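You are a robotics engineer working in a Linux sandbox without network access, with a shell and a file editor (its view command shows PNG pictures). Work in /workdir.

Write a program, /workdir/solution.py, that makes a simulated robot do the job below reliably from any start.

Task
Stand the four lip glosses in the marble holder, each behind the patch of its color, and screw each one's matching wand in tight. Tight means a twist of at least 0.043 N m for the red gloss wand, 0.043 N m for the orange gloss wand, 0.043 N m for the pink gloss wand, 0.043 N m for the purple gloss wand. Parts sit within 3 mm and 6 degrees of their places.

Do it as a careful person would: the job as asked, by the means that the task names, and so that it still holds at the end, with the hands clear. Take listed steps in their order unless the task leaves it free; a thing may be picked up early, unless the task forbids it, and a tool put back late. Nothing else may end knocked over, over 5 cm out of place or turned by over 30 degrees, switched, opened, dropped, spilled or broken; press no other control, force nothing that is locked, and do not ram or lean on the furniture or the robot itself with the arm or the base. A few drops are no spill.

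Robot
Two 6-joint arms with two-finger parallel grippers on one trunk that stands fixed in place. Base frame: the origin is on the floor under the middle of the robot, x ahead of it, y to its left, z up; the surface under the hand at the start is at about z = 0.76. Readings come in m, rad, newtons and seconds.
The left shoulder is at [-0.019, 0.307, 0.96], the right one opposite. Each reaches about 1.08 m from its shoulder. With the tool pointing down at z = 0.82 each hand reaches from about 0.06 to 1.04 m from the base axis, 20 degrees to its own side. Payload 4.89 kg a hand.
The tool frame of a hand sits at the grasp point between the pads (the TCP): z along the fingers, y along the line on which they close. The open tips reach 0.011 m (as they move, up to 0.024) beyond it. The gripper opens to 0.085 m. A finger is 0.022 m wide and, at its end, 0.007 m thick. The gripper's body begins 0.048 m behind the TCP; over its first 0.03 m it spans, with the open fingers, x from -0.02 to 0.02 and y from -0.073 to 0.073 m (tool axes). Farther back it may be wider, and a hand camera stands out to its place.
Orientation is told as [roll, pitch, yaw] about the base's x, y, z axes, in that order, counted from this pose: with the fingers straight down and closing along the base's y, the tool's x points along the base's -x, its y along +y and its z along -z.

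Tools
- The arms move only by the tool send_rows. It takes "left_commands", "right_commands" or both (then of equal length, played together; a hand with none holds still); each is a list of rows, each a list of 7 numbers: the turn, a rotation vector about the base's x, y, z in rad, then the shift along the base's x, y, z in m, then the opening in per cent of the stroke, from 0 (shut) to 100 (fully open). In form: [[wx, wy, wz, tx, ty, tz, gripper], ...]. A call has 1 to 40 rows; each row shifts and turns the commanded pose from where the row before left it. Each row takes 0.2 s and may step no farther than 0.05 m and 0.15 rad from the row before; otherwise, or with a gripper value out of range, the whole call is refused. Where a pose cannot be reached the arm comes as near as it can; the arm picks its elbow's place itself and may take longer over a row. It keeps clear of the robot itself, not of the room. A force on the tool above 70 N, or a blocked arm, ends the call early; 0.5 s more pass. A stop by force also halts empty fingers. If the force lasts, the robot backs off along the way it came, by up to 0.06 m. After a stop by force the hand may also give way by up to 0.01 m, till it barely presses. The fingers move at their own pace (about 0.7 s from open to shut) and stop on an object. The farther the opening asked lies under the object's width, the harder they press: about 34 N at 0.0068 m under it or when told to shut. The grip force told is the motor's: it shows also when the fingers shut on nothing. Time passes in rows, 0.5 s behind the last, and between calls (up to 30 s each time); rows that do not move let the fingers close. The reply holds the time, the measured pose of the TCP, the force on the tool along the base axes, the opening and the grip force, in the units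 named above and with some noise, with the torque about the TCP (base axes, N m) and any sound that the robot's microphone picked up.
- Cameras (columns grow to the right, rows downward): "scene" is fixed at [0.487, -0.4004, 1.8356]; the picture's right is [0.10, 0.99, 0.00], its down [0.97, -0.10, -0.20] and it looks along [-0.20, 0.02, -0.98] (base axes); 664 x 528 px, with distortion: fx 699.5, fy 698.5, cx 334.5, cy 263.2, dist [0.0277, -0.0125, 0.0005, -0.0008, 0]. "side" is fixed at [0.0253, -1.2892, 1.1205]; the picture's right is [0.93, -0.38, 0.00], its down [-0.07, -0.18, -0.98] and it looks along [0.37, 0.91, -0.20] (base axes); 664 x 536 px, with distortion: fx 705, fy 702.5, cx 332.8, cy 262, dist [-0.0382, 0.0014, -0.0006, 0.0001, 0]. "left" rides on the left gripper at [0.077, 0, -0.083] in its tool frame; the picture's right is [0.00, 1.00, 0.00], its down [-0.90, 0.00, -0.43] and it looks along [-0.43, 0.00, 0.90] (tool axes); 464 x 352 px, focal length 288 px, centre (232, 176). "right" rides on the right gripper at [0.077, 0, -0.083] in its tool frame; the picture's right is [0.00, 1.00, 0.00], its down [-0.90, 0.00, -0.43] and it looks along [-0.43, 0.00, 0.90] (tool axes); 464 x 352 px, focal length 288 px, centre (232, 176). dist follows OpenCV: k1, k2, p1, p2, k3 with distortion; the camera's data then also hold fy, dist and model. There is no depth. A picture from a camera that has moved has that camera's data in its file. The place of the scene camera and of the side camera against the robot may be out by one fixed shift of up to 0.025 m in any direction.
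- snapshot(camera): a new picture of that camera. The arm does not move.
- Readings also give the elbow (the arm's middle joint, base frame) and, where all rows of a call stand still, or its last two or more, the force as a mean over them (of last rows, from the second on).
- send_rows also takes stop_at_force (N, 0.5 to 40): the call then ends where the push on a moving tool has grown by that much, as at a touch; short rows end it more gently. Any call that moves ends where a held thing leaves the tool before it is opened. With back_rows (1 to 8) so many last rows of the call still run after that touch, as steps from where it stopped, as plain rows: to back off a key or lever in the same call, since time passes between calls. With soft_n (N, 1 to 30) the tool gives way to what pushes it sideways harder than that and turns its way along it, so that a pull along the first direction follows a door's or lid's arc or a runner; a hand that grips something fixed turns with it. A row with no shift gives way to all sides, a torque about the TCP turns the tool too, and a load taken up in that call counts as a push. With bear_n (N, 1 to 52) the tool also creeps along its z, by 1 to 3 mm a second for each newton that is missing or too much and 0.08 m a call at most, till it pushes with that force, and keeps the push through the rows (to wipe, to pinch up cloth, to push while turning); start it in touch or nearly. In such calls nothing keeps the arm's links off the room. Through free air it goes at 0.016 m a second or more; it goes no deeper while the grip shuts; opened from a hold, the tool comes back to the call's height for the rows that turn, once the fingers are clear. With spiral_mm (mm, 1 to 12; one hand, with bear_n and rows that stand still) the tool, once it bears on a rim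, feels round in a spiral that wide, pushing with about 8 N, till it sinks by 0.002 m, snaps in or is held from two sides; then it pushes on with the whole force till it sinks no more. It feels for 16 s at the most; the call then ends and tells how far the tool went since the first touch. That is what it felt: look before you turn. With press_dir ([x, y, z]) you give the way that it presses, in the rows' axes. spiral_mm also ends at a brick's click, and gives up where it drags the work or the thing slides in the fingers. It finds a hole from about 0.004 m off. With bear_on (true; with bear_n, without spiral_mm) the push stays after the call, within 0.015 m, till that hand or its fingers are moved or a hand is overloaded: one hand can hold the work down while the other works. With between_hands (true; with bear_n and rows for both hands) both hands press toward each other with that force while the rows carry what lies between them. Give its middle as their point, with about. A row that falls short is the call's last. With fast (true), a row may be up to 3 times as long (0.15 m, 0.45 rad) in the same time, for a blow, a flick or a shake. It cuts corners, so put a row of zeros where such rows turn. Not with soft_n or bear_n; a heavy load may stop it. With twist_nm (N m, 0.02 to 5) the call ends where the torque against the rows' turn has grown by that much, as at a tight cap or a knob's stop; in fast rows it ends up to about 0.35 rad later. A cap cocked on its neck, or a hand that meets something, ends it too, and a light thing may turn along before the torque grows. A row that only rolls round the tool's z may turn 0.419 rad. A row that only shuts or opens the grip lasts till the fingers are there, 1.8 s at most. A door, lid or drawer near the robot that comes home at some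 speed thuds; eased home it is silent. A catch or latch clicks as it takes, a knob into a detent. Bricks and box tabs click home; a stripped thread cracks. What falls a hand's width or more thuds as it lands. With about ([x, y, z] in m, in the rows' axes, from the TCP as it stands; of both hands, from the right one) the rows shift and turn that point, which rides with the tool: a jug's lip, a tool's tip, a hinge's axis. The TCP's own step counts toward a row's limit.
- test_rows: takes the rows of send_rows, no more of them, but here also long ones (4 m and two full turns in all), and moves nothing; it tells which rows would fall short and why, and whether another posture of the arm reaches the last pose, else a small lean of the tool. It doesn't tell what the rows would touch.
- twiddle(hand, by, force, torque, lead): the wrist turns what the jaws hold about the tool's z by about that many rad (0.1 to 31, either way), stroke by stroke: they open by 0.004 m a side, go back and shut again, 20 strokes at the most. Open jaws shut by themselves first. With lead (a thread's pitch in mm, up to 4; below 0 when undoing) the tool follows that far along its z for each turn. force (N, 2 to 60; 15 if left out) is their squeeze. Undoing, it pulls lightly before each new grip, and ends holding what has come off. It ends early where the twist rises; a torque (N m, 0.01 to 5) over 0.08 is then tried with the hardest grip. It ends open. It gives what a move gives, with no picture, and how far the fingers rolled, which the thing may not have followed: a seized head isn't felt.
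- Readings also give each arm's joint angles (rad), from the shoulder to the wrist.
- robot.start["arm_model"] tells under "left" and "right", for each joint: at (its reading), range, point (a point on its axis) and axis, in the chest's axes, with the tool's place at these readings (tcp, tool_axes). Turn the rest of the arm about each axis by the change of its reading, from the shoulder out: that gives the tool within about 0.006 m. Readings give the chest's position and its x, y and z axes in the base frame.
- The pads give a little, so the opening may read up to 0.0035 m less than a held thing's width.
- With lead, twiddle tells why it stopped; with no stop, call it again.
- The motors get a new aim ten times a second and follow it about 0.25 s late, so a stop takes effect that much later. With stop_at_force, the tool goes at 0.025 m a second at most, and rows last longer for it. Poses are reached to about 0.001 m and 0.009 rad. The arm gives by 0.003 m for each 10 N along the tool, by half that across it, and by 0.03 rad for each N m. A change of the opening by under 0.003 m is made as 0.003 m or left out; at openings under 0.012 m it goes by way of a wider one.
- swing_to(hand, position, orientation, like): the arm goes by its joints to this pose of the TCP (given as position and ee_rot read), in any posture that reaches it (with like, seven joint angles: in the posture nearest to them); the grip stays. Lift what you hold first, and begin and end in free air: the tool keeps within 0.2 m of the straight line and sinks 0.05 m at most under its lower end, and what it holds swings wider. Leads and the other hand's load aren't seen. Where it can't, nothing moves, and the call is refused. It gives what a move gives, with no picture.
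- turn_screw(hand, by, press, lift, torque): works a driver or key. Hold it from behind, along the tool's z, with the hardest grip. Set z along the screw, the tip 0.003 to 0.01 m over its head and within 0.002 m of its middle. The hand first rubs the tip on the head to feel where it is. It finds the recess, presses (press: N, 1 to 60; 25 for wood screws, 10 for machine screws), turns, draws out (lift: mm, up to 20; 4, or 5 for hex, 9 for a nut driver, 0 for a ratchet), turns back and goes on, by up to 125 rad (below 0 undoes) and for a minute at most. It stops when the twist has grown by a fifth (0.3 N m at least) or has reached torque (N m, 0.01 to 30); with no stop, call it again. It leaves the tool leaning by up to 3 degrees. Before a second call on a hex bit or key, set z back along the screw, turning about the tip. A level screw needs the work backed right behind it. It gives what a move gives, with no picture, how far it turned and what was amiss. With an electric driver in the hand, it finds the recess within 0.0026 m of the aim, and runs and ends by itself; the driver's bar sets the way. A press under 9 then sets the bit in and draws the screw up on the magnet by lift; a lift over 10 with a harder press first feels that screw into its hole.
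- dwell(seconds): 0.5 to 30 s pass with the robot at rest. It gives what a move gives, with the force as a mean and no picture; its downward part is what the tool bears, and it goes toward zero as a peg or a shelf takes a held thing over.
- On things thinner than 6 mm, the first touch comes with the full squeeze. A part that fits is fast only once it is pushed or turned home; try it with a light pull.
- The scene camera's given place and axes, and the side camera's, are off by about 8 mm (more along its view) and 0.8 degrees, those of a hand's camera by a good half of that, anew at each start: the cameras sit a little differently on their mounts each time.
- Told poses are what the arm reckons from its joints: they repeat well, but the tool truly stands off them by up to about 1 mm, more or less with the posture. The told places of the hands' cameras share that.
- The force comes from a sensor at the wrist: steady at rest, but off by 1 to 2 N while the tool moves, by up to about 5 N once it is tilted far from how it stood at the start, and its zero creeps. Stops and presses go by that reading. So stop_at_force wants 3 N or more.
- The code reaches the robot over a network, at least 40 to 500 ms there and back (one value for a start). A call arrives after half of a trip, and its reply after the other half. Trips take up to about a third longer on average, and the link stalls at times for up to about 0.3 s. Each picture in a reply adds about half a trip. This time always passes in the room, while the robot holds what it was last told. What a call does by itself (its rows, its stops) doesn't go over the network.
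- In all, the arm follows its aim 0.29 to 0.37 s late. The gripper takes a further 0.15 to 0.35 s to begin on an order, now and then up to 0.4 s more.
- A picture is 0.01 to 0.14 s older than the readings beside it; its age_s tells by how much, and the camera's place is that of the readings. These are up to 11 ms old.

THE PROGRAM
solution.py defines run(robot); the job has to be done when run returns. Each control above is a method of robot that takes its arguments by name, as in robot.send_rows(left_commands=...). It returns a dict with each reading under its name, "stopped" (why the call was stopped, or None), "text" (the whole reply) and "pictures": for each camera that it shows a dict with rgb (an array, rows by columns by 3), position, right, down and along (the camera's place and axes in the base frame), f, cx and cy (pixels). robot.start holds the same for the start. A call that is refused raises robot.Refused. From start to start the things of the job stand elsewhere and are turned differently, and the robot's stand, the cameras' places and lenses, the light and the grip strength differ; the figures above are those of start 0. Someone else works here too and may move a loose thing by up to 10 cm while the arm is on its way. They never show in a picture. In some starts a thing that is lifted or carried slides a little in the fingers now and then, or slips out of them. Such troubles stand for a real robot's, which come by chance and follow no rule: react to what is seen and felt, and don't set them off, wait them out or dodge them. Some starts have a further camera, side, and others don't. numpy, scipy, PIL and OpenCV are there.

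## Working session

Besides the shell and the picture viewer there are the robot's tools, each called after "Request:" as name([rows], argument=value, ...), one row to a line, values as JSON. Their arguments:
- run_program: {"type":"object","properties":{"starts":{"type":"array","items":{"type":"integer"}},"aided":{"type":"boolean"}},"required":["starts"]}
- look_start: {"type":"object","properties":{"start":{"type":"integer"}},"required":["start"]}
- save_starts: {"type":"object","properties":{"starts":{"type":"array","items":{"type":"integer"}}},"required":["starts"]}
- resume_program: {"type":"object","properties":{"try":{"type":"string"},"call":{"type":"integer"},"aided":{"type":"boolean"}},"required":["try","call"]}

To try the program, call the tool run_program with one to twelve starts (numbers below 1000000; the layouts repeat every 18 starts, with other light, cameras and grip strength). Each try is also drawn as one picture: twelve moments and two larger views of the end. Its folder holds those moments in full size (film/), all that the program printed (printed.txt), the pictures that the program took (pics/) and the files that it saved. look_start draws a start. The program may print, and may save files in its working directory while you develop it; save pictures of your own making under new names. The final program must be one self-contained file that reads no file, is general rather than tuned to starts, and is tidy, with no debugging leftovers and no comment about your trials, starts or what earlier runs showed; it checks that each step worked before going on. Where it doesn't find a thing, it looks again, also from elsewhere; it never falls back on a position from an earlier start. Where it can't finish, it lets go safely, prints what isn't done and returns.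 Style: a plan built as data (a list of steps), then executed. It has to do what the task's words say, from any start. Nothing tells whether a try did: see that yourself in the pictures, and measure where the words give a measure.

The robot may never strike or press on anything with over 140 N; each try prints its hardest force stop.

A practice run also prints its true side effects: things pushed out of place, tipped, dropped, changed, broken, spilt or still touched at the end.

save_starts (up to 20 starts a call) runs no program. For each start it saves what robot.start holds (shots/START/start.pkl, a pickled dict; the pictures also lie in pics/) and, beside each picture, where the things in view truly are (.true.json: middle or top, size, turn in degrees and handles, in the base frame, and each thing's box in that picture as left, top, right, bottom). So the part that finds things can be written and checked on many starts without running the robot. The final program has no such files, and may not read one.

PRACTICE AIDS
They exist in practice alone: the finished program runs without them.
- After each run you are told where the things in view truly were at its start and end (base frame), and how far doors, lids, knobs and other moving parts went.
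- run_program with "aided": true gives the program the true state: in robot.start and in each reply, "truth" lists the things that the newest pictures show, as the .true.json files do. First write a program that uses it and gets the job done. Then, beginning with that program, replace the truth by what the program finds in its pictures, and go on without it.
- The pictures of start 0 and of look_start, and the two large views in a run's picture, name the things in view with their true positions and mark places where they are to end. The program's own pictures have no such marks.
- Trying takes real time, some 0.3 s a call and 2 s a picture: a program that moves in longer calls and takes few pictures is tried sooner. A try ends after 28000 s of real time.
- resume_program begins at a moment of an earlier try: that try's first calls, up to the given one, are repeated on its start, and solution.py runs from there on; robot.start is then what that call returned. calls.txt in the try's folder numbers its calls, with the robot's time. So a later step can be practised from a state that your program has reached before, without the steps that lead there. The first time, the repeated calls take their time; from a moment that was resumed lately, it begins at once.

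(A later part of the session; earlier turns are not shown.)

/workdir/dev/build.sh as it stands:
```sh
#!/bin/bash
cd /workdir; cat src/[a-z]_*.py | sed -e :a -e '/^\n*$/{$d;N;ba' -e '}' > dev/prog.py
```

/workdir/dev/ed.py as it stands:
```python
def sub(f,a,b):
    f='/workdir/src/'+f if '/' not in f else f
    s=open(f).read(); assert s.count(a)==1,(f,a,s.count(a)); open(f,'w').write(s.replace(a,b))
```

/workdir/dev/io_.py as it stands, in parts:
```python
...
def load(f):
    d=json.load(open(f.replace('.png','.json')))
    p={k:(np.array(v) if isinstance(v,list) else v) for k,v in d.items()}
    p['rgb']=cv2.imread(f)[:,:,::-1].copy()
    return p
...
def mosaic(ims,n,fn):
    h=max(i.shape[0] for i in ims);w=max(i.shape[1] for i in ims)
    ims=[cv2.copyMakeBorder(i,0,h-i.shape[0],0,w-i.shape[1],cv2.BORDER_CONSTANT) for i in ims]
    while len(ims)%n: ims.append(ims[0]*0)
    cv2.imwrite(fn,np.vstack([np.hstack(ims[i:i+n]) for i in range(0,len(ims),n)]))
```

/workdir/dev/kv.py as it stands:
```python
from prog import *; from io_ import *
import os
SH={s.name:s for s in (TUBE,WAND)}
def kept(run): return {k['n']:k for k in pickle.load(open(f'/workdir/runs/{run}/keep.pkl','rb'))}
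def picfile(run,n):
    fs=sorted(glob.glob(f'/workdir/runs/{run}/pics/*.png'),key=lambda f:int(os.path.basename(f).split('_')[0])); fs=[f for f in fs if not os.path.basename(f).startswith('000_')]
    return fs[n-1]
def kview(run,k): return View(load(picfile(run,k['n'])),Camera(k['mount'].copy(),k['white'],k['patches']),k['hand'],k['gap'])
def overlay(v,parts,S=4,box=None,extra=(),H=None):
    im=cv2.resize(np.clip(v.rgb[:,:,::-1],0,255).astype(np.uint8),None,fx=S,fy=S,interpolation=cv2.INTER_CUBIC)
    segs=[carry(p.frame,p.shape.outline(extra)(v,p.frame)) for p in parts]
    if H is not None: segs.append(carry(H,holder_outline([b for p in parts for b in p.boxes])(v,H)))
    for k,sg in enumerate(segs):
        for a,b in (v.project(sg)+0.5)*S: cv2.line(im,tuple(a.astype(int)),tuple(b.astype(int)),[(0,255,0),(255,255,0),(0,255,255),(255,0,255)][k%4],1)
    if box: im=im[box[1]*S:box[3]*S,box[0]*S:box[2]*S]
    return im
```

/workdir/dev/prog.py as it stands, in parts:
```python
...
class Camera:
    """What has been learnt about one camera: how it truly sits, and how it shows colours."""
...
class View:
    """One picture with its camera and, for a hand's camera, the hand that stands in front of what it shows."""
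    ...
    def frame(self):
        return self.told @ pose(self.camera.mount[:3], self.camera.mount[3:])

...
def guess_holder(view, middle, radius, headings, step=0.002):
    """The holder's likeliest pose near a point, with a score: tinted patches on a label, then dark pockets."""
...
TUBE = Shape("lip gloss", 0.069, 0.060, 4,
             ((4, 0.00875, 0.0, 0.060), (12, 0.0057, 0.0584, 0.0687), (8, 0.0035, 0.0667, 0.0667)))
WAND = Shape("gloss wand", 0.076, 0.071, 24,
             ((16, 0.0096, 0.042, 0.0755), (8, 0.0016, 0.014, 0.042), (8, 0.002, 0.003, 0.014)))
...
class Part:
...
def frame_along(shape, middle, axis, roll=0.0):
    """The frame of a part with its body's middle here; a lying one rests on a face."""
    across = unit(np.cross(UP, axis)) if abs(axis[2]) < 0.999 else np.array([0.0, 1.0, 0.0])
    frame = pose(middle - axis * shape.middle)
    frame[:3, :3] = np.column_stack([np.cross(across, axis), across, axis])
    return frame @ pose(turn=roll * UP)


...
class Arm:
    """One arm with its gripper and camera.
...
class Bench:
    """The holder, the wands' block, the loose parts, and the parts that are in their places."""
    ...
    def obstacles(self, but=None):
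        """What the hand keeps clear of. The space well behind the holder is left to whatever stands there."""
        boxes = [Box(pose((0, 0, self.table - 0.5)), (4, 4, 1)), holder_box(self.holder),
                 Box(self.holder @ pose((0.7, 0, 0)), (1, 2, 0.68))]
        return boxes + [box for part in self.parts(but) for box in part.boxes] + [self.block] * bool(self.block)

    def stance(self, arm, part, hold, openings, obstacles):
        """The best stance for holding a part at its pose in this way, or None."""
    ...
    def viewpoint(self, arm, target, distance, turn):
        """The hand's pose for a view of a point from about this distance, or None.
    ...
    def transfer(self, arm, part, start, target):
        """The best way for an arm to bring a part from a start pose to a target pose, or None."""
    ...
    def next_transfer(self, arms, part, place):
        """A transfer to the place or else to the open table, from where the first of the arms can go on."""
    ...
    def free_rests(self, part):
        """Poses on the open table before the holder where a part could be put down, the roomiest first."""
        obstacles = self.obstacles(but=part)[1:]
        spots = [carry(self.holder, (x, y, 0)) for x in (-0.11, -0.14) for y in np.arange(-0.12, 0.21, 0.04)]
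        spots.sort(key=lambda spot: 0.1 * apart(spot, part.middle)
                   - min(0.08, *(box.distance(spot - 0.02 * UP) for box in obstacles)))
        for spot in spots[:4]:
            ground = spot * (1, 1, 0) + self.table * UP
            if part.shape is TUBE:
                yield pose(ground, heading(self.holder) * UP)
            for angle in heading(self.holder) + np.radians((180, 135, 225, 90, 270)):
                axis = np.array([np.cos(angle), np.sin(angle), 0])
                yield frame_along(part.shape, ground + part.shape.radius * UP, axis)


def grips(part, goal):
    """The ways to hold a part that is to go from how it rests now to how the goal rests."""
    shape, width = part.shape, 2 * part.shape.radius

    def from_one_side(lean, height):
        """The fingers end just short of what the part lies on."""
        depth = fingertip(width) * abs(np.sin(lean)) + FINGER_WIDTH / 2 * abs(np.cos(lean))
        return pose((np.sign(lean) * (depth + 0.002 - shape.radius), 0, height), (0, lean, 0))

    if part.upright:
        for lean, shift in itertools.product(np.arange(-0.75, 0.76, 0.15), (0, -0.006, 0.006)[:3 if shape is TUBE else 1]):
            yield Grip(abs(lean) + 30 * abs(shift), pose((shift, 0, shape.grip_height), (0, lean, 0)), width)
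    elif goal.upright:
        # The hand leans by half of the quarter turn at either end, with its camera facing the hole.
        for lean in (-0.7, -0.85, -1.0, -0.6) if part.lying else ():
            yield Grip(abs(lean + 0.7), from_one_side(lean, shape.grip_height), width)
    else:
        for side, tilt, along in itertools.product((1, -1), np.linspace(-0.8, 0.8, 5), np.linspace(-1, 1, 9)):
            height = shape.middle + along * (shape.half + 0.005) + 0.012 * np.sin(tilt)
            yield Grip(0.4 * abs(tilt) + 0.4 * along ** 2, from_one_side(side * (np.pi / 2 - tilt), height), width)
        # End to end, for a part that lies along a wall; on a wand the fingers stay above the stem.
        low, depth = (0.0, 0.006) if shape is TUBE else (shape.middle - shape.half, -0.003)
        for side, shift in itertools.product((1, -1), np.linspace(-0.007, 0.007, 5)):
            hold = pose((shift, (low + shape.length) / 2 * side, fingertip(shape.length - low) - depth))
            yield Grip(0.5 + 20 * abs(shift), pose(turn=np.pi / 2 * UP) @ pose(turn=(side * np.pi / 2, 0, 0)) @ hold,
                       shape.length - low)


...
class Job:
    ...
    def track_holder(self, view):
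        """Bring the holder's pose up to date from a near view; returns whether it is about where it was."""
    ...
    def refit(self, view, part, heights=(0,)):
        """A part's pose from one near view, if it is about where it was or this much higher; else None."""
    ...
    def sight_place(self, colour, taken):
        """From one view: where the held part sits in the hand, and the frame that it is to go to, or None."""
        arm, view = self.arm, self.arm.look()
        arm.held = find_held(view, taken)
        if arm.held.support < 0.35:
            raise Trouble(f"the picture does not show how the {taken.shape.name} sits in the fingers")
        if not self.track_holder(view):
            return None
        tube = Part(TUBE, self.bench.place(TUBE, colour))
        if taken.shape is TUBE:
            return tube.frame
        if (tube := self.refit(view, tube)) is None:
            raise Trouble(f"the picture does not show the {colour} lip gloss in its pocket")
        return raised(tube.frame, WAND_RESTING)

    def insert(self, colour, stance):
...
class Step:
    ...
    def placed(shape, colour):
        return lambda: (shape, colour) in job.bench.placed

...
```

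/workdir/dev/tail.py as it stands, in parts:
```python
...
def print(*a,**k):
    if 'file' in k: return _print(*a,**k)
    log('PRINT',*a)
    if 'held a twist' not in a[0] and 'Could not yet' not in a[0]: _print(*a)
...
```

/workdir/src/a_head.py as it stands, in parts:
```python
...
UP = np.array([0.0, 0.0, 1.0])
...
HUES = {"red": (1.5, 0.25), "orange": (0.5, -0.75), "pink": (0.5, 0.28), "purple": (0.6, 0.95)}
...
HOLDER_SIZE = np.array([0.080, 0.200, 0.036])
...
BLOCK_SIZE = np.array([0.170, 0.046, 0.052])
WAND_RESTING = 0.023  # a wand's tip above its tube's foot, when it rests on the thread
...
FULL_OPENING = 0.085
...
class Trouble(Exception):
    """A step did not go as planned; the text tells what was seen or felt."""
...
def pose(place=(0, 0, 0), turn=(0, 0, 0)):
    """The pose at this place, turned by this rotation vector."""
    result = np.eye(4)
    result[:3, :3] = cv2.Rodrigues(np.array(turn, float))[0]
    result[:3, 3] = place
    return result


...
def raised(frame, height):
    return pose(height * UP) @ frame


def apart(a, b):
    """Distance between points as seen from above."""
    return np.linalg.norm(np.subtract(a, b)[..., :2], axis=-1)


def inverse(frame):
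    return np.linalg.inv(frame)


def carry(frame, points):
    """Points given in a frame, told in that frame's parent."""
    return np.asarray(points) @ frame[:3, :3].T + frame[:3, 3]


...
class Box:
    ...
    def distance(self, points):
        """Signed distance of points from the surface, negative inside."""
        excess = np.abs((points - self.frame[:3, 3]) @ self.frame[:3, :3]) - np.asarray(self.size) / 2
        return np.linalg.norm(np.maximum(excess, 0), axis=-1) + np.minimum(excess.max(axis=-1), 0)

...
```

View /tmp/a.png

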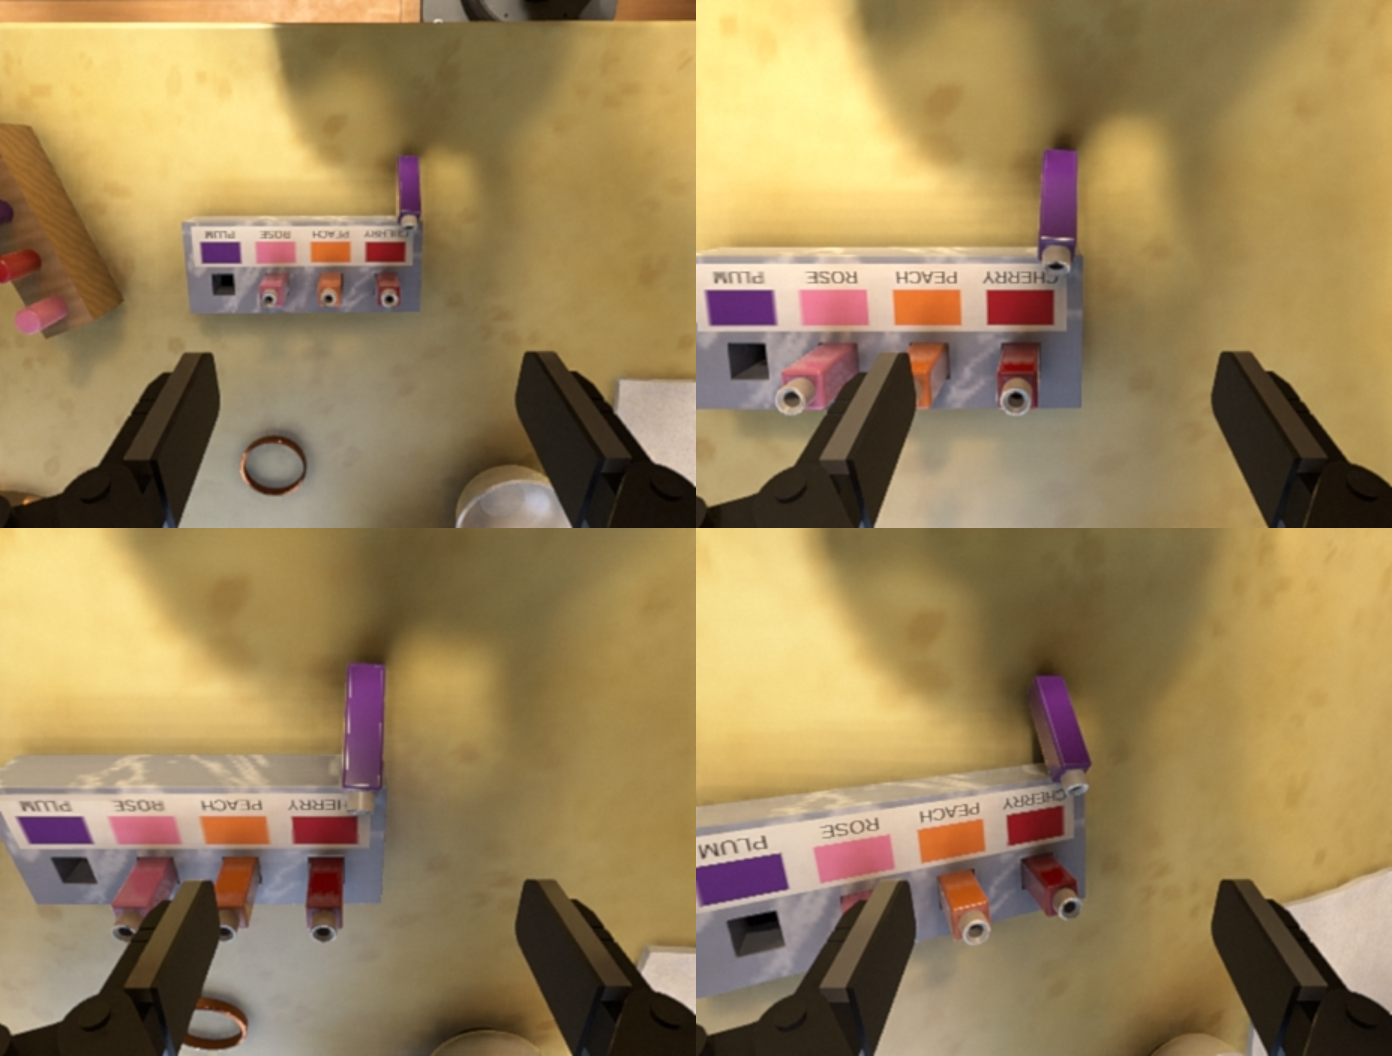

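```bash
cd /workdir/dev; cat io_.py | head -40; cat ev.py | head -60; ls
```

```text
import json,cv2,numpy as np,glob,pickle
def load(f):
    d=json.load(open(f.replace('.png','.json')))
    p={k:(np.array(v) if isinstance(v,list) else v) for k,v in d.items()}
    p['rgb']=cv2.imread(f)[:,:,::-1].copy()
    return p
def proj(p,X):
    d=np.asarray(X)-p['position']
    z=d@p['along']
    return np.stack([p['cx']+p['f']*(d@p['right'])/z,p['cy']+p['f']*(d@p['down'])/z],-1)
def mosaic(ims,n,fn):
    h=max(i.shape[0] for i in ims);w=max(i.shape[1] for i in ims)
    ims=[cv2.copyMakeBorder(i,0,h-i.shape[0],0,w-i.shape[1],cv2.BORDER_CONSTANT) for i in ims]
    while len(ims)%n: ims.append(ims[0]*0)
    cv2.imwrite(fn,np.vstack([np.hstack(ims[i:i+n]) for i in range(0,len(ims),n)]))
# offline check of find_parts on the observe calls of kept runs
import os; os.environ['OMP_NUM_THREADS']=os.environ['OPENBLAS_NUM_THREADS']='1'
import sys,re,time,importlib
from kv import *
from multiprocessing import Pool
SLOTS=dict(red=0,orange=1,pink=2,purple=3)
def cases(run):
    out=[]
    for l in open(f'/workdir/runs/{run}/log.txt'):
        m=re.match(r'\[.*#(\d+) c\d+\] observe \[(.*)\] ([\d.]+) \S+ ?(\d)?',l)
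        if m: out.append((run,int(m[1]),np.array(m[2].split(),float),float(m[3]),int(m[4] or 2)))
    return out
_K={}
def setup(c):
    run,n,mid,rad,nv=c
    K=_K.setdefault(run,None) or _K.__setitem__(run,kept(run)) or _K[run]
    k=K[n]; views=[kview(run,K[i]) for i in range(n-nv+1,n+1)]
    known=[Part(SH[s],k['holder']@f) for (s,_),f in k['placed'].items()]
    return k,views,known
def one(c):
    run,n,mid,rad,nv=c; k,views,known=setup(c); cv2.setNumThreads(1); t0=time.process_time()
    found=find_parts(views,[TUBE,WAND][sum(s=='lip gloss' for s,_ in k['placed'])==4:],k['holder'],SLOTS,mid,rad,known); dt=time.process_time()-t0
    res=[]; used=set()
    for name,t in k['truth'].items():
        if 'gloss' not in name: continue
        col,sh=name.split(' ',1); c0=np.array(t['centre'])
        if (sh,col) in k['placed']: continue
        cs=[(np.linalg.norm(p.frame[:3,3]+p.axis*p.shape.length/2-c0),i) for i,p in enumerate(found) if p.shape.name==sh]
        d,i=min(cs,default=(1,None))
        if d<0.012: used.add(i)
        if apart(c0,mid)>(0.03 if rad<0.1 else rad-0.03) or not all(v.shows(c0+0.015*UP) for v in views): continue
        if d<0.012:
            p=found[i]; tilt=np.degrees(np.arccos(np.clip(p.axis[2],-1,1)))
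            res.append(dict(kind='hit',name=name,d=d,tilt=tilt,ttilt=t['tilt'],s=p.support,m=p.merit,odd=p.doubt>0,col=list(HUES)[p.misfits.argmin()]==col,z=c0[2]))
        else: res.append(dict(kind='miss',name=name,d=d,ttilt=t['tilt'],c=c0))
    for i,p in enumerate(found):
        if i not in used: res.append(dict(kind='false',name=p.shape.name,s=p.support,m=p.merit,c=np.round(p.middle,3),odd=p.doubt>0,az=p.axis[2]))
    return c,res,dt
if __name__=='__main__':
    cs=[]
    for a in sys.argv[1:]:
        run,*lim=a.split(':'); cs+=[c for c in cases(run) if not lim or c[1]<=int(lim[0])]
    with Pool(2) as P: R=P.map(one,cs,chunksize=4)
    pickle.dump(R,open('/tmp/ev.pkl','wb'))
    for close in (False,True):
        rs=[(c,r) for c,res,dt in R if (c[3]<0.1)==close for r in res]; ts=[dt for c,res,dt in R if (c[3]<0.1)==close]
        H=[r for c,r in rs if r['kind']=='hit']
        print('CLOSE' if close else 'FAR',len(ts),'calls, cpu mean %.1f max %.1f'%(np.mean(ts),max(ts)),'hits',len(H),'merit pct',np.round(np.percentile([r['m'] for r in H],[0,5,25,50]),2),'miss',sum(r['kind']=='miss' for c,r in rs),'false',sum(r['kind']=='false' for c,r in rs),'badcol',sum(not r['col'] for r in H))
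        seen={}
        for c,r in rs:
            bad=r['kind']=='miss' or r['kind']=='false' and r['m']>0.78 or r['kind']=='hit' and close and (r['d']>0.0045 or abs(r['tilt']-r['ttilt'])>5 or r['m']<0.9 or not r['col'] or r['odd'])
            key=(c[0],r['kind'],r['name']); seen[key]=seen.get(key,0)+bad
            if bad and seen[key]<=2: print('  ',c[0][:3]+c[0][9:],c[1],*[f'{k}={np.round(v,3) if isinstance(v,(float,np.ndarray)) else v}' if k not in('kind','name') else v for k,v in r.items()])
aided.py
aided2.py
aided3.py
build.sh
cal.py
common.py
data.py
dl.sh
drop.py
ed.py
ev.py
io_.py
kv.py
m0.png
m1.png
m2.png
mk.sh
prog.py
prog_old.py
sh.py
t1.py
t10.py
t11.py
t12.py
t13.py
t14.py
t15.py
t16.py
t17.py
t18.py
t19.py
t2.py
t3.py
t4.py
t5.py
t6.py
t7.py
t8.py
t9.py
tail.py
x1.py
x2.py
z.png
z2.png
```

```bash
cd /workdir/dev; cat > pl.py <<'E'
# offline bench from a kept moment
from kv import *
import pickle
class FR:
    start=pickle.load(open('/workdir/shots/0/start.pkl','rb'))
def arms():
    r=FR(); return Arm(r,'right'),Arm(r,'left')
def bench(k):
    b=Bench(); b.holder=k['holder']; b.slots=dict(red=0,orange=1,pink=2,purple=3)
    b.placed={(SH[s],c):f for (s,c),f in k['placed'].items()}
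    b.loose=[Part(SH[s],f,0.8,0,m,np.zeros(4),c) for s,f,m,c in k['loose']]
    return b
E
python3 - <<'E'
from pl import *
K=kept('018_start1'); k=K[53]; b=bench(k); A=arms()
part=[p for p in b.loose if p.shape is TUBE][0]
print(np.round(part.frame,3))
place=b.place(TUBE,'purple')
obs=b.obstacles(but=part)
rest=list(b.free_rests(part))
print([ (np.round(r[:3,3],2).tolist(), bool(b.transfer(A[0],part,r,place))) for r in rest])
for g in grips(part,Part(TUBE,rest[1])):
    st=b.stance(A[0],part,g.hold,np.minimum(g.width+np.array([0.019,0.009,0.005]),FULL_OPENING),obs)
    if st: print(round(g.cost,2),np.round(g.hold[:3,3],3),round(np.arctan2(g.hold[0,2],g.hold[2,2]),2),round(st.cost,2))
E
```

```text
[[ 0.672  0.054  0.738  0.404]
 [-0.028  0.998 -0.048 -0.353]
 [-0.74   0.011  0.673  0.767]
 [ 0.     0.     0.     1.   ]]
[([0.35, -0.36, 0.76], True), ([0.38, -0.36, 0.77], False), ([0.37, -0.38, 0.77], False), ([0.37, -0.34, 0.77], False), ([0.35, -0.39, 0.77], False), ([0.35, -0.33, 0.77], False), ([0.35, -0.32, 0.76], True), ([0.38, -0.32, 0.77], False), ([0.37, -0.34, 0.77], False), ([0.37, -0.3, 0.77], False), ([0.35, -0.35, 0.77], False), ([0.35, -0.29, 0.77], False), ([0.38, -0.28, 0.76], True), ([0.41, -0.28, 0.77], False), ([0.4, -0.3, 0.77], False), ([0.4, -0.26, 0.77], False), ([0.38, -0.31, 0.77], False), ([0.38, -0.25, 0.77], False), ([0.35, -0.4, 0.76], True), ([0.38, -0.4, 0.77], False), ([0.37, -0.42, 0.77], False), ([0.37, -0.38, 0.77], False), ([0.35, -0.43, 0.77], False), ([0.35, -0.37, 0.77], False)]
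0.55 [-0.017  0.     0.012] -0.77 0.06
0.42 [-0.017  0.     0.021] -0.77 0.02
0.35 [-0.017  0.     0.03 ] -0.77 0.02
0.32 [-0.017  0.     0.039] -0.77 0.02
0.35 [-0.017  0.     0.047] -0.77 0.02
0.42 [-0.017  0.     0.056] -0.77 0.02
0.55 [-0.017  0.     0.065] -0.77 0.02
0.72 [-0.017  0.     0.074] -0.77 0.02
```

```bash
cd /workdir/dev; grep -n "#10[4-9]\|#11[01]" ../runs/018_start5/log.txt | cut -c1-190 | head -32; python3 - <<'E'
from kv import *
K=kept('018_start5')
ims=[]
for n in (106,108):
    k=K[n]; v=kview('018_start5',k); ims.append(overlay(v,[],S=2,H=k['holder'])); print(np.round(k['hand'],2))
mosaic(ims,2,'/tmp/a.png')
E
```

```text
217:[ 611.2 #104 c302] observe [ 0.496 -0.485  0.771] 0.07 2.1s 3
218:[ 611.2 #104 c302]        gL~* [0.4957, -0.4853, 0.7713] s0.75 m1.10 orange+0.89
219:[ 611.2 #104 c302] located gL~* [0.4957, -0.4853, 0.7713] s0.75 m1.10 orange+0.89 axis [1.   0.06 0.03] TRUE ([0.474, -0.485, 0.77], 90) uv [-0.116 -0.044 -0.028]
220:[ 611.2 #104 c302] transfer ('right', 0.34, 'lean', -1.0, [-18.0, 0.0, 71.0], 19.2, 38.2, 0.04, 0.0) 0.0s
221:[ 616.8 #105 c304]    refit gloss wand 0.81 [0.2, -0.0, 0.0]
222:[ 628.1 #106 c309]    held 0.78 foot [-52.0, -0.7, -54.2] d [-1.0, -0.7, -0.5] tilt [0.844 0.   ] 0.2s
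223:[ 628.1 #106 c309]    holder False 0.0 [590.4, -441.0, 797.5] -0.2
224:[ 628.1 #106 c309]    miss False
225:[ 628.1 #106 c309] PRINT The holder is not where it was; looking for it.
226:[ 631.5 #107 c311] guess 0.5 [ 0.59  -0.441  0.798] -0.2 0.2s
227:[ 634.9 #108 c313]    held 0.76 foot [-51.8, -0.7, -54.2] d [-0.9, -0.7, -0.6] tilt [0.844 0.   ] 0.2s
228:[ 634.9 #108 c313]    holder False 0.0 [590.4, -441.5, 797.5] -0.1
229:[ 634.9 #108 c313]    miss False
230:[ 634.9 #108 c313] PRINT The holder is not where it was; looking for it.
231:[ 638.3 #109 c315] guess 0.5 [ 0.59  -0.441  0.798] -0.1 0.2s
232:[ 641.8 #110 c317]    held 0.79 foot [-51.9, -1.2, -53.7] d [-0.9, -1.2, -0.1] tilt [0.844 0.   ] 0.2s
233:[ 641.8 #110 c317]    holder False 0.0 [590.6, -441.3, 797.5] -0.2
234:[ 641.8 #110 c317]    miss False
235:[ 641.8 #110 c317] PRINT The holder is not where it was; looking for it.
236:[ 645.2 #111 c319] guess 0.5 [ 0.591 -0.441  0.798] -0.2 0.2s
237:[ 645.2 #111 c319] !!!! TROUBLE the holder does not show from over its pocket
238:[ 645.2 #111 c319] PRINT Could not yet put the orange gloss wand into its lip gloss: the holder does not show from over its pocket.
239:[ 652.4 #111 c321]     send_rows right [0.5077, -0.4853, 0.7903] [1.4, -0.5, 0.3] 0.0192 stopped in row 20 (right hand): touch
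240:[ 657.8 #111 c325] ==== bring gloss wand pink
[[ 0.54  0.01 -0.84  0.59]
 [-0.    1.    0.01 -0.42]
 [ 0.84  0.    0.54  0.96]
 [ 0.    0.    0.    1.  ]]
[[ 0.54  0.   -0.84  0.59]
 [-0.    1.   -0.   -0.42]
 [ 0.84  0.    0.54  0.96]
 [ 0.    0.    0.    1.  ]]
```

View /tmp/a.png

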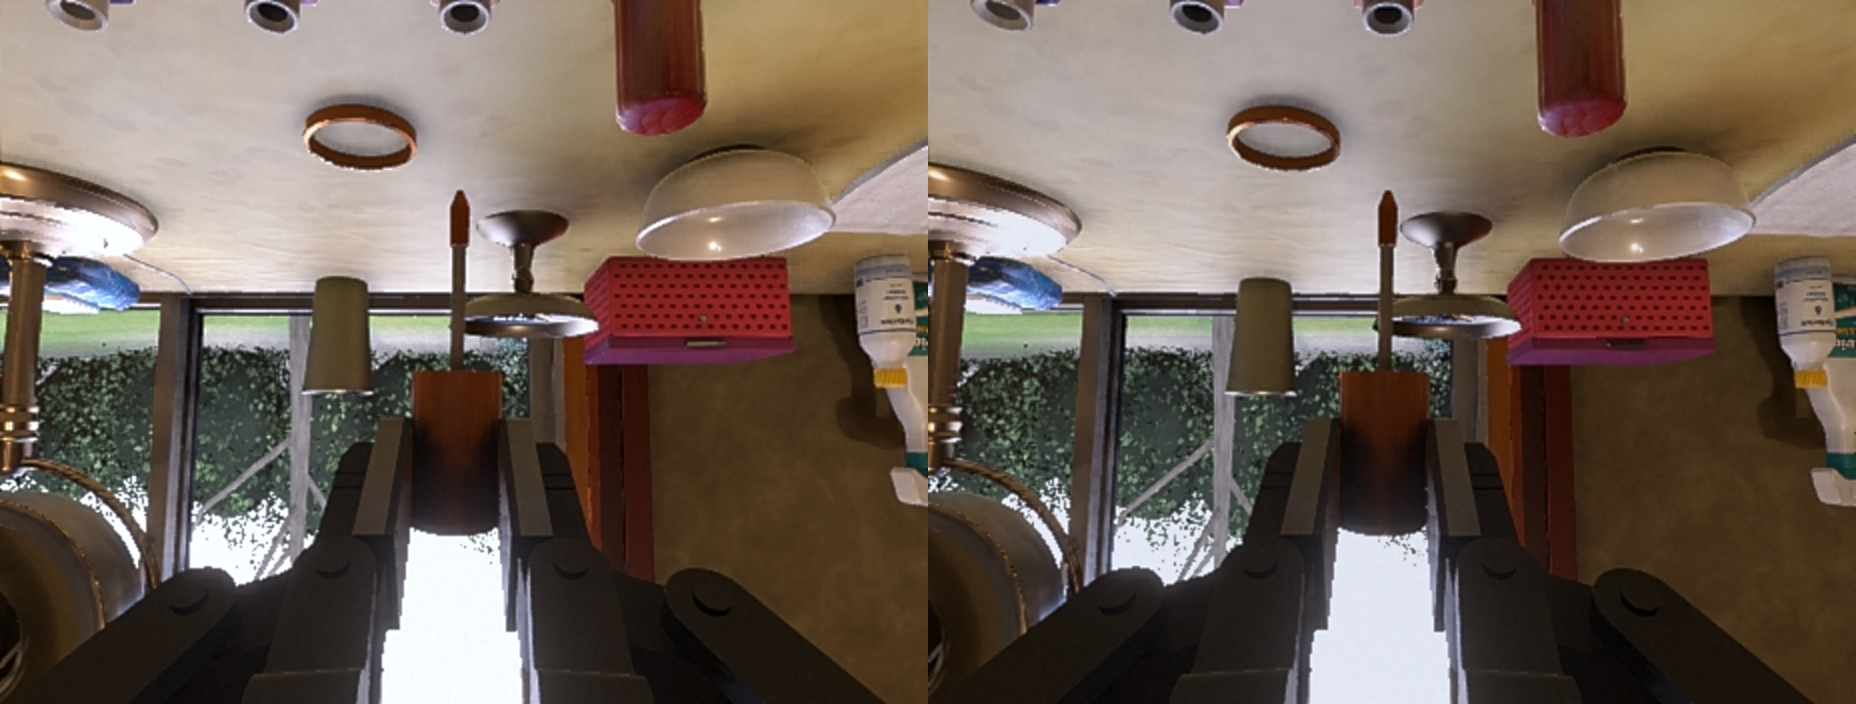

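```bash
cd /workdir/dev; cat ed.py; python3 - <<'E'
from ed import sub
sub('g_job','''        if not self.track_holder(view):
            return None
        tube = Part(TUBE, self.bench.place(TUBE, colour))
        if taken.shape is TUBE:
            return tube.frame
        if (tube := self.refit(view, tube)) is None:
            raise Trouble(f"the picture does not show the {colour} lip gloss in its pocket")
        return raised(tube.frame, WAND_RESTING)
''','''        holder_seen, pocket = self.track_holder(view), self.bench.place(TUBE, colour)
        if taken.shape is TUBE:
            return pocket if holder_seen else None
        # A leaning hand's camera may see the tube but not the holder under it.
        if tube := self.refit(view, Part(TUBE, pocket)):
            return raised(tube.frame, WAND_RESTING)
        if holder_seen:
            raise Trouble(f"the picture does not show the {colour} lip gloss in its pocket")
        return None
''')
sub('f_bench','''        for lean in (-0.7, -0.85, -1.0, -0.6) if part.lying else ():
''','''        for lean in (-0.7, -0.85, -0.6, -1.0)[:4 if shape is TUBE else 3] if part.lying else ():
''')
sub('f_bench','''        spots = [carry(self.holder, (x, y, 0)) for x in (-0.11, -0.14) for y in np.arange(-0.12, 0.21, 0.04)]
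        spots.sort(key=lambda spot: 0.1 * apart(spot, part.middle)
                   - min(0.08, *(box.distance(spot - 0.02 * UP) for box in obstacles)))
        for spot in spots[:4]:
            ground = spot * (1, 1, 0) + self.table * UP
''','''        spots = carry(self.holder, [(x, y, -HOLDER_SIZE[2]) for x in (-0.11, -0.14) for y in np.arange(-0.2, 0.25, 0.04)])
        room = np.min([box.distance(spots + 0.015 * UP) for box in obstacles], axis=0)
        order = np.argsort(0.1 * apart(spots, part.middle) - np.minimum(room, 0.08))
        for ground in spots[order[room[order] > 0.055]]:
''')
E
bash build.sh; ls ../shots; cat t19.py | head -50
```

```text
def sub(f,a,b):
    f='/workdir/src/'+f if '/' not in f else f
    s=open(f).read(); assert s.count(a)==1,(f,a,s.count(a)); open(f,'w').write(s.replace(a,b))
0
1
10
11
12
13
14
15
16
17
2
3
4
5
6
7
8
9
from t7 import *
def f(hand,pic):
    m=inverse(hand)@camera_pose(pic); return np.r_[m[:3,3]*1e3,Rotation.from_matrix(m[:3,:3]@np.array([[0,np.cos(.4444),np.sin(.4444)],[1,0,0],[0,np.sin(.4444),-np.cos(.4444)]]).T).as_rotvec()*1e3]
for k in (0,3,4,6,9,11):
    s=pickle.load(open(f'/workdir/shots/{k}/start.pkl','rb'))
    print(k,*[f(pose(s[h+'_position'],Rotation.from_euler('xyz',s[h+'_ee_rot']).as_rotvec()),s['pictures'][h]).round(1) for h in('right','left')])
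for name,L in logs():
    A=np.array([f(hand_of(e),e['pic']) for e in L if e['cam']=='right']); print(name,A.mean(0).round(2),A.std(0).round(2))Traceback (most recent call last):
  File "<stdin>", line 2, in <module>
  File "/workdir/dev/ed.py", line 3, in sub
    s=open(f).read(); assert s.count(a)==1,(f,a,s.count(a)); open(f,'w').write(s.replace(a,b))
      ~~~~^^^
FileNotFoundError: [Errno 2] No such file or directory: '/workdir/src/g_job'
```

```bash
cd /workdir/dev; cat > ed.py <<'E'
def sub(f,a,b):
    f='/workdir/src/'+f.replace('.py','')+'.py' if '/' not in f else f
    s=open(f).read(); assert s.count(a)==1,(f,a,s.count(a)); open(f,'w').write(s.replace(a,b))
E
python3 - <<'E'
from ed import sub
sub('g_job','''        if not self.track_holder(view):
            return None
        tube = Part(TUBE, self.bench.place(TUBE, colour))
        if taken.shape is TUBE:
            return tube.frame
        if (tube := self.refit(view, tube)) is None:
            raise Trouble(f"the picture does not show the {colour} lip gloss in its pocket")
        return raised(tube.frame, WAND_RESTING)
''','''        holder_seen, pocket = self.track_holder(view), self.bench.place(TUBE, colour)
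        if taken.shape is TUBE:
            return pocket if holder_seen else None
        # A leaning hand's camera may see the tube but not the holder under it.
        if tube := self.refit(view, Part(TUBE, pocket)):
            return raised(tube.frame, WAND_RESTING)
        if holder_seen:
            raise Trouble(f"the picture does not show the {colour} lip gloss in its pocket")
        return None
''')
sub('f_bench','''        for lean in (-0.7, -0.85, -1.0, -0.6) if part.lying else ():
''','''        for lean in (-0.7, -0.85, -0.6, -1.0)[:4 if shape is TUBE else 3] if part.lying else ():
''')
sub('f_bench','''        spots = [carry(self.holder, (x, y, 0)) for x in (-0.11, -0.14) for y in np.arange(-0.12, 0.21, 0.04)]
        spots.sort(key=lambda spot: 0.1 * apart(spot, part.middle)
                   - min(0.08, *(box.distance(spot - 0.02 * UP) for box in obstacles)))
        for spot in spots[:4]:
            ground = spot * (1, 1, 0) + self.table * UP
''','''        grid = itertools.product((-0.11, -0.14), np.arange(-0.2, 0.25, 0.04), [-HOLDER_SIZE[2]])
        spots = carry(self.holder, list(grid))
        room = np.min([box.distance(spots + 0.015 * UP) for box in obstacles], axis=0)
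        order = np.argsort(0.1 * apart(spots, part.middle) - np.minimum(room, 0.08))
        for ground in spots[order[room[order] > 0.055]]:
''')
E
bash build.sh; ls ../shots/0 ../shots/0/pics; python3 -c "
import json;d=json.load(open('/workdir/shots/0/pics/000_scene.true.json'))
for t in (d if isinstance(d,list) else d['things']): print({k:v for k,v in t.items() if k!='box'})"
```

```text
../shots/0:
pics
start.pkl

../shots/0/pics:
000_left.json
000_left.png
000_left.true.json
000_right.json
000_right.png
000_right.true.json
000_scene.json
000_scene.png
000_scene.true.json
000_side.json
000_side.png
000_side.true.json
{'name': 'red lip gloss', 'centre': [0.335, -0.418, 0.794], 'size': [0.018, 0.018, 0.069], 'yaw': -49.0, 'tilt': 0, 'foot_top_z': [0.76, 0.829]}
{'name': 'orange lip gloss', 'centre': [0.362, -0.245, 0.794], 'size': [0.018, 0.018, 0.069], 'yaw': -139.0, 'tilt': 0, 'foot_top_z': [0.76, 0.829]}
{'name': 'pink lip gloss', 'centre': [0.311, -0.26, 0.794], 'size': [0.018, 0.018, 0.069], 'yaw': -93.0, 'tilt': 0, 'foot_top_z': [0.76, 0.829]}
{'name': 'purple lip gloss', 'centre': [0.4, -0.327, 0.794], 'size': [0.018, 0.018, 0.069], 'yaw': -24.0, 'tilt': 0, 'foot_top_z': [0.76, 0.829]}
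{'name': 'red gloss wand', 'centre': [0.42, -0.647, 0.808], 'size': [0.02, 0.02, 0.076], 'yaw': -91.0, 'tilt': 0, 'foot_top_z': [0.77, 0.846]}
{'name': 'orange gloss wand', 'centre': [0.336, -0.644, 0.808], 'size': [0.02, 0.02, 0.076], 'yaw': -91.0, 'tilt': 0, 'foot_top_z': [0.77, 0.846]}
{'name': 'pink gloss wand', 'centre': [0.462, -0.648, 0.808], 'size': [0.02, 0.02, 0.076], 'yaw': -91.0, 'tilt': 0, 'foot_top_z': [0.77, 0.846]}
{'name': 'purple gloss wand', 'centre': [0.378, -0.645, 0.808], 'size': [0.02, 0.02, 0.076], 'yaw': -91.0, 'tilt': 0, 'foot_top_z': [0.77, 0.846]}
{'name': 'wand block', 'centre': [0.399, -0.646, 0.786], 'size': [0.046, 0.17, 0.052], 'yaw': -91.0, 'tilt': 0, 'foot_top_z': [0.76, 0.812]}
{'name': 'swatch card', 'centre': [0.565, -1.01, 0.76], 'size': [0.1, 0.07, 0.001], 'yaw': -84.0, 'tilt': 0, 'foot_top_z': [0.76, 0.761]}
{'name': 'face cloth', 'centre': [0.692, -0.051, 0.763], 'corners': [[0.826, -0.173, 0.763], [0.811, 0.086, 0.765], [0.549, 0.075, 0.764], [0.563, -0.184, 0.763]], 'top_z': 0.765, 'own_corners': [[0.549, 0.075, 0.764], [0.563, -0.184, 0.763], [0.826, -0.173, 0.763], [0.811, 0.086, 0.765]], 'lies_open': 1.0}
```

```bash
cd /workdir/dev; python3 -c "
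import json,glob
for k in (0,1):
  s=set()
  for f in glob.glob(f'/workdir/shots/{k}/pics/*.true.json'):
    d=json.load(open(f))
    for t in (d if isinstance(d,list) else d['things']):
      if t['name'] not in s and 'gloss ' not in t['name']+' '[:0] and 'lip' not in t['name']: print(k,t['name'],t['centre'],t.get('size'),t.get('yaw'))
      s.add(t['name'])
"
```

```text
0 wand block [0.399, -0.646, 0.786] [0.046, 0.17, 0.052] -91.0
0 swatch card [0.565, -1.01, 0.76] [0.1, 0.07, 0.001] -84.0
0 face cloth [0.692, -0.051, 0.763] None None
1 wand block [0.459, -0.666, 0.786] [0.046, 0.17, 0.052] -69.0
1 face cloth [0.742, -0.002, 0.763] None None
```

```bash
cd /workdir/dev; cat > pt.py <<'E'
# offline planner test: random fallen poses in all layouts
import os; os.environ['OMP_NUM_THREADS']=os.environ['OPENBLAS_NUM_THREADS']='1'
from pl import *
import sys,time
from multiprocessing import Pool
def layout(k):
    fn=f'/tmp/lay{k}.pkl'
    if os.path.exists(fn): return pickle.load(open(fn,'rb'))
    s=pickle.load(open(f'/workdir/shots/{k}/start.pkl','rb')); T={}
    for f in glob.glob(f'/workdir/shots/{k}/pics/*.true.json'):
        d=json.load(open(f))
        for t in (d if isinstance(d,list) else d['things']): T[t['name']]=t
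    sc,h=guess_holder(View(s['pictures']['scene'],Camera()),np.array([0.65,-0.2,0.796]),0.5,np.radians(np.arange(0,360,7.5)),0.003)
    pickle.dump((sc,h,T),open(fn,'wb')); return sc,h,T
def case(a):
    k,seed=a; rng=np.random.default_rng([k,seed]); sc,h,T=layout(k)
    if sc<0.62 or 'wand block' not in T: return None
    b=Bench(); b.holder=h; b.slots=dict(red=0,orange=1,pink=2,purple=3); cols=list(HUES)
    shape=(TUBE,WAND)[rng.integers(2)]; j=rng.integers(4)
    t=T['wand block']; b.block=Box(pose(t['centre'],np.radians(t['yaw']+90)*UP),BLOCK_SIZE)
    for sh in (TUBE,WAND):
        for i,c in enumerate(cols):
            if (sh is shape and i<j) or (sh is TUBE and shape is WAND): b.placed[sh,c]=inverse(h)@raised(b.place(sh,c),-0.005*(sh is WAND))
            elif not(sh is shape and i==j) and f'{c} {sh.name}' in T:
                t=T[f'{c} {sh.name}']; b.loose.append(Part(sh,pose((*t['centre'][:2],t['foot_top_z'][0]),np.radians(t['yaw'])*UP),1,0,1.2,np.zeros(4),True))
    obs=b.obstacles(); del obs[2]
    kind=rng.choice(['table','table','near','top','lean'])
    for _ in range(500):
        a_=rng.uniform(0,2*np.pi); ax=np.array([np.cos(a_),np.sin(a_),0])
        if kind=='table': m=carry(h,(rng.uniform(-0.22,0.19),rng.uniform(-0.3,0.25),-0.036+shape.radius))
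        elif kind=='near': m=carry(h,(rng.uniform(-0.075,0.075),rng.uniform(-0.13,0.13),-0.036+shape.radius))
        elif kind=='top': m=carry(h,(rng.uniform(-0.035,0.035),rng.uniform(-0.095,0.095),shape.radius))
        else:
            e=rng.uniform(0.5,1.2); sg=rng.choice([-1,1]); a_=rng.normal(0,0.3); d=h[:3,:3]@np.array([-sg*np.cos(a_),np.sin(a_),0]); ax=d*np.cos(e)+np.sin(e)*UP
            edge=carry(h,(sg*0.04,rng.uniform(-0.09,0.09),0)); n=-d*np.sin(e)+np.cos(e)*UP
            foot=edge-ax*0.036/np.sin(e)+n*shape.radius
            if shape is TUBE and rng.random()<0.5: m=foot+ax*shape.middle
            else: m=foot+ax*(shape.length-shape.middle); ax=-ax
        p=Part(shape,frame_along(shape,m,ax),1,0,1.2,np.zeros(4),True)
        sp=carry(p.frame,np.linspace(shape.middle-shape.half+0.005,shape.length-0.005,8)[:,None]*UP)
        if m[0]>0.295 and all(o.distance(sp).min()>shape.radius-0.002 and o.distance(p.frame[:3,3])>-0.001 for o in obs): break
    else: return None
    A=arms(); place=b.place(shape,cols[j]); t0=time.process_time(); chain=[]; uv=np.round(carry(inverse(h),m),3); ax0=np.round(ax@h[:3,:3],2)
    view=all(any(b.viewpoint(a,p.middle,0.175,t) is not None for a in A) for t in ((0,0.28,0),(0,-0.12,0),(0,0.15,0.4)))
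    try:
        for _ in range(3):
            b.loose.append(p); tr=b.next_transfer(A,p,place); b.loose.remove(p); chain.append(tr.arm.name[0])
            if tr.target is place: break
            p=Part(shape,tr.target,1,0,1.2,np.zeros(4),True)
        else: chain.append('LOOP')
    except Trouble: chain.append('FAIL')
    return k,seed,shape.name,j,kind,uv.tolist(),ax0.tolist(),chain,view,round(time.process_time()-t0,1)
if __name__=='__main__':
    for k in range(18): sc,h,T=layout(k)
    with Pool(2) as P: R=[r for r in P.map(case,[(k,s) for k in range(18) for s in range(int(sys.argv[1]))],chunksize=4) if r]
    pickle.dump(R,open('/tmp/pt.pkl','wb'))
    from collections import Counter
    for kind in ('table','near','top','lean'): print(kind,Counter((r[2][:3],''.join(r[7])) for r in R if r[4]==kind))
    print('noview',sum(not r[8] for r in R),'cpu max',max(r[9] for r in R),'layouts',len({r[0] for r in R}))
    for r in R:
        if r[7][-1] in('FAIL','LOOP') : print(*r)
E
timeout 560 python3 pt.py 30 2>&1 | cut -c1-260 | head -70
```

```text
table Counter({('glo', 'rr'): 45, ('lip', 'rr'): 37, ('glo', 'r'): 33, ('lip', 'r'): 22, ('lip', 'FAIL'): 18, ('glo', 'FAIL'): 2, ('glo', 'lr'): 1})
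near Counter({('glo', 'rr'): 35, ('lip', 'rr'): 28, ('glo', 'r'): 5, ('lip', 'r'): 5, ('lip', 'FAIL'): 4, ('glo', 'lr'): 3, ('glo', 'FAIL'): 2, ('lip', 'lr'): 1})
top Counter({('glo', 'rr'): 40, ('lip', 'rr'): 24, ('lip', 'r'): 15, ('glo', 'r'): 9, ('glo', 'FAIL'): 1})
lean Counter({('glo', 'rr'): 41, ('lip', 'rr'): 41, ('lip', 'FAIL'): 6, ('glo', 'lr'): 2})
noview 0 cpu max 30.1 layouts 14
0 4 lip gloss 3 near [-0.073, -0.016, -0.027] [-0.59, 0.81, 0.0] ['FAIL'] True 0.8
0 8 lip gloss 3 lean [0.068, 0.014, -0.008] [0.82, 0.23, -0.53] ['FAIL'] True 0.8
0 16 lip gloss 3 table [0.162, -0.199, -0.027] [-0.19, -0.98, 0.0] ['FAIL'] True 0.9
0 18 lip gloss 3 lean [-0.059, -0.012, -0.004] [-0.77, 0.07, -0.64] ['FAIL'] True 0.8
0 27 lip gloss 3 near [0.061, 0.049, -0.027] [0.3, 0.95, 0.0] ['FAIL'] True 1.0
0 28 lip gloss 3 table [0.081, 0.216, -0.027] [0.57, 0.82, 0.0] ['FAIL'] True 0.9
1 10 lip gloss 3 table [-0.072, -0.024, -0.027] [-0.51, 0.86, 0.0] ['FAIL'] True 1.0
1 13 lip gloss 3 table [0.106, 0.063, -0.027] [-0.94, -0.35, 0.0] ['FAIL'] True 1.1
1 15 lip gloss 3 table [0.18, 0.136, -0.027] [-0.18, -0.98, 0.0] ['FAIL'] True 1.1
1 23 lip gloss 3 lean [0.072, -0.014, -0.009] [0.82, -0.3, -0.49] ['FAIL'] True 0.9
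1 29 lip gloss 3 table [-0.098, -0.016, -0.027] [-0.67, 0.74, 0.0] ['FAIL'] True 1.0
2 1 lip gloss 3 table [0.176, -0.277, -0.027] [0.87, 0.48, 0.0] ['FAIL'] True 2.8
2 21 lip gloss 2 near [0.073, -0.123, -0.027] [0.07, 1.0, 0.0] ['FAIL'] True 6.0
4 3 lip gloss 2 table [0.167, 0.115, -0.027] [-0.32, -0.95, 0.0] ['FAIL'] True 7.3
4 10 gloss wand 3 near [-0.001, -0.115, -0.026] [-0.88, -0.47, 0.0] ['FAIL'] True 29.9
6 4 lip gloss 1 table [0.189, 0.243, -0.027] [-0.42, -0.91, 0.0] ['FAIL'] True 3.5
6 25 lip gloss 0 near [0.025, -0.111, -0.027] [-1.0, 0.1, 0.0] ['FAIL'] True 2.0
7 8 gloss wand 2 top [0.028, 0.04, 0.01] [0.62, -0.78, 0.0] ['FAIL'] True 21.6
7 23 lip gloss 1 table [0.189, -0.223, -0.027] [-0.16, 0.99, 0.0] ['FAIL'] True 3.9
10 3 lip gloss 2 table [0.077, -0.294, -0.027] [0.94, -0.33, 0.0] ['FAIL'] True 4.5
10 17 gloss wand 1 table [0.113, -0.158, -0.026] [-0.44, -0.9, 0.0] ['FAIL'] True 29.9
11 23 gloss wand 0 near [0.007, -0.114, -0.026] [0.98, 0.19, 0.0] ['FAIL'] True 30.1
14 17 lip gloss 1 table [0.164, 0.064, -0.027] [-0.02, -1.0, 0.0] ['FAIL'] True 5.9
15 17 lip gloss 1 lean [0.052, 0.072, -0.005] [-0.42, 0.14, 0.9] ['FAIL'] True 2.5
15 23 lip gloss 1 lean [0.048, -0.005, 0.003] [0.4, -0.05, -0.91] ['FAIL'] True 1.8
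15 27 lip gloss 2 table [0.182, -0.168, -0.027] [-0.85, -0.53, 0.0] ['FAIL'] True 2.0
16 10 lip gloss 3 table [0.19, 0.117, -0.027] [0.32, -0.95, 0.0] ['FAIL'] True 8.7
16 20 lip gloss 1 table [0.189, -0.011, -0.027] [-0.07, 1.0, 0.0] ['FAIL'] True 5.2
17 15 gloss wand 2 table [0.019, -0.236, -0.026] [0.91, -0.42, 0.0] ['FAIL'] True 16.2
17 19 lip gloss 2 table [0.08, -0.254, -0.027] [-0.18, -0.98, 0.0] ['FAIL'] True 2.2
17 23 lip gloss 1 table [0.183, -0.06, -0.027] [0.33, 0.94, 0.0] ['FAIL'] True 2.6
17 24 lip gloss 3 lean [0.052, 0.025, -0.005] [-0.45, 0.05, 0.89] ['FAIL'] True 3.0
17 29 lip gloss 1 table [0.119, -0.189, -0.027] [-0.54, -0.84, 0.0] ['FAIL'] True 1.7
```

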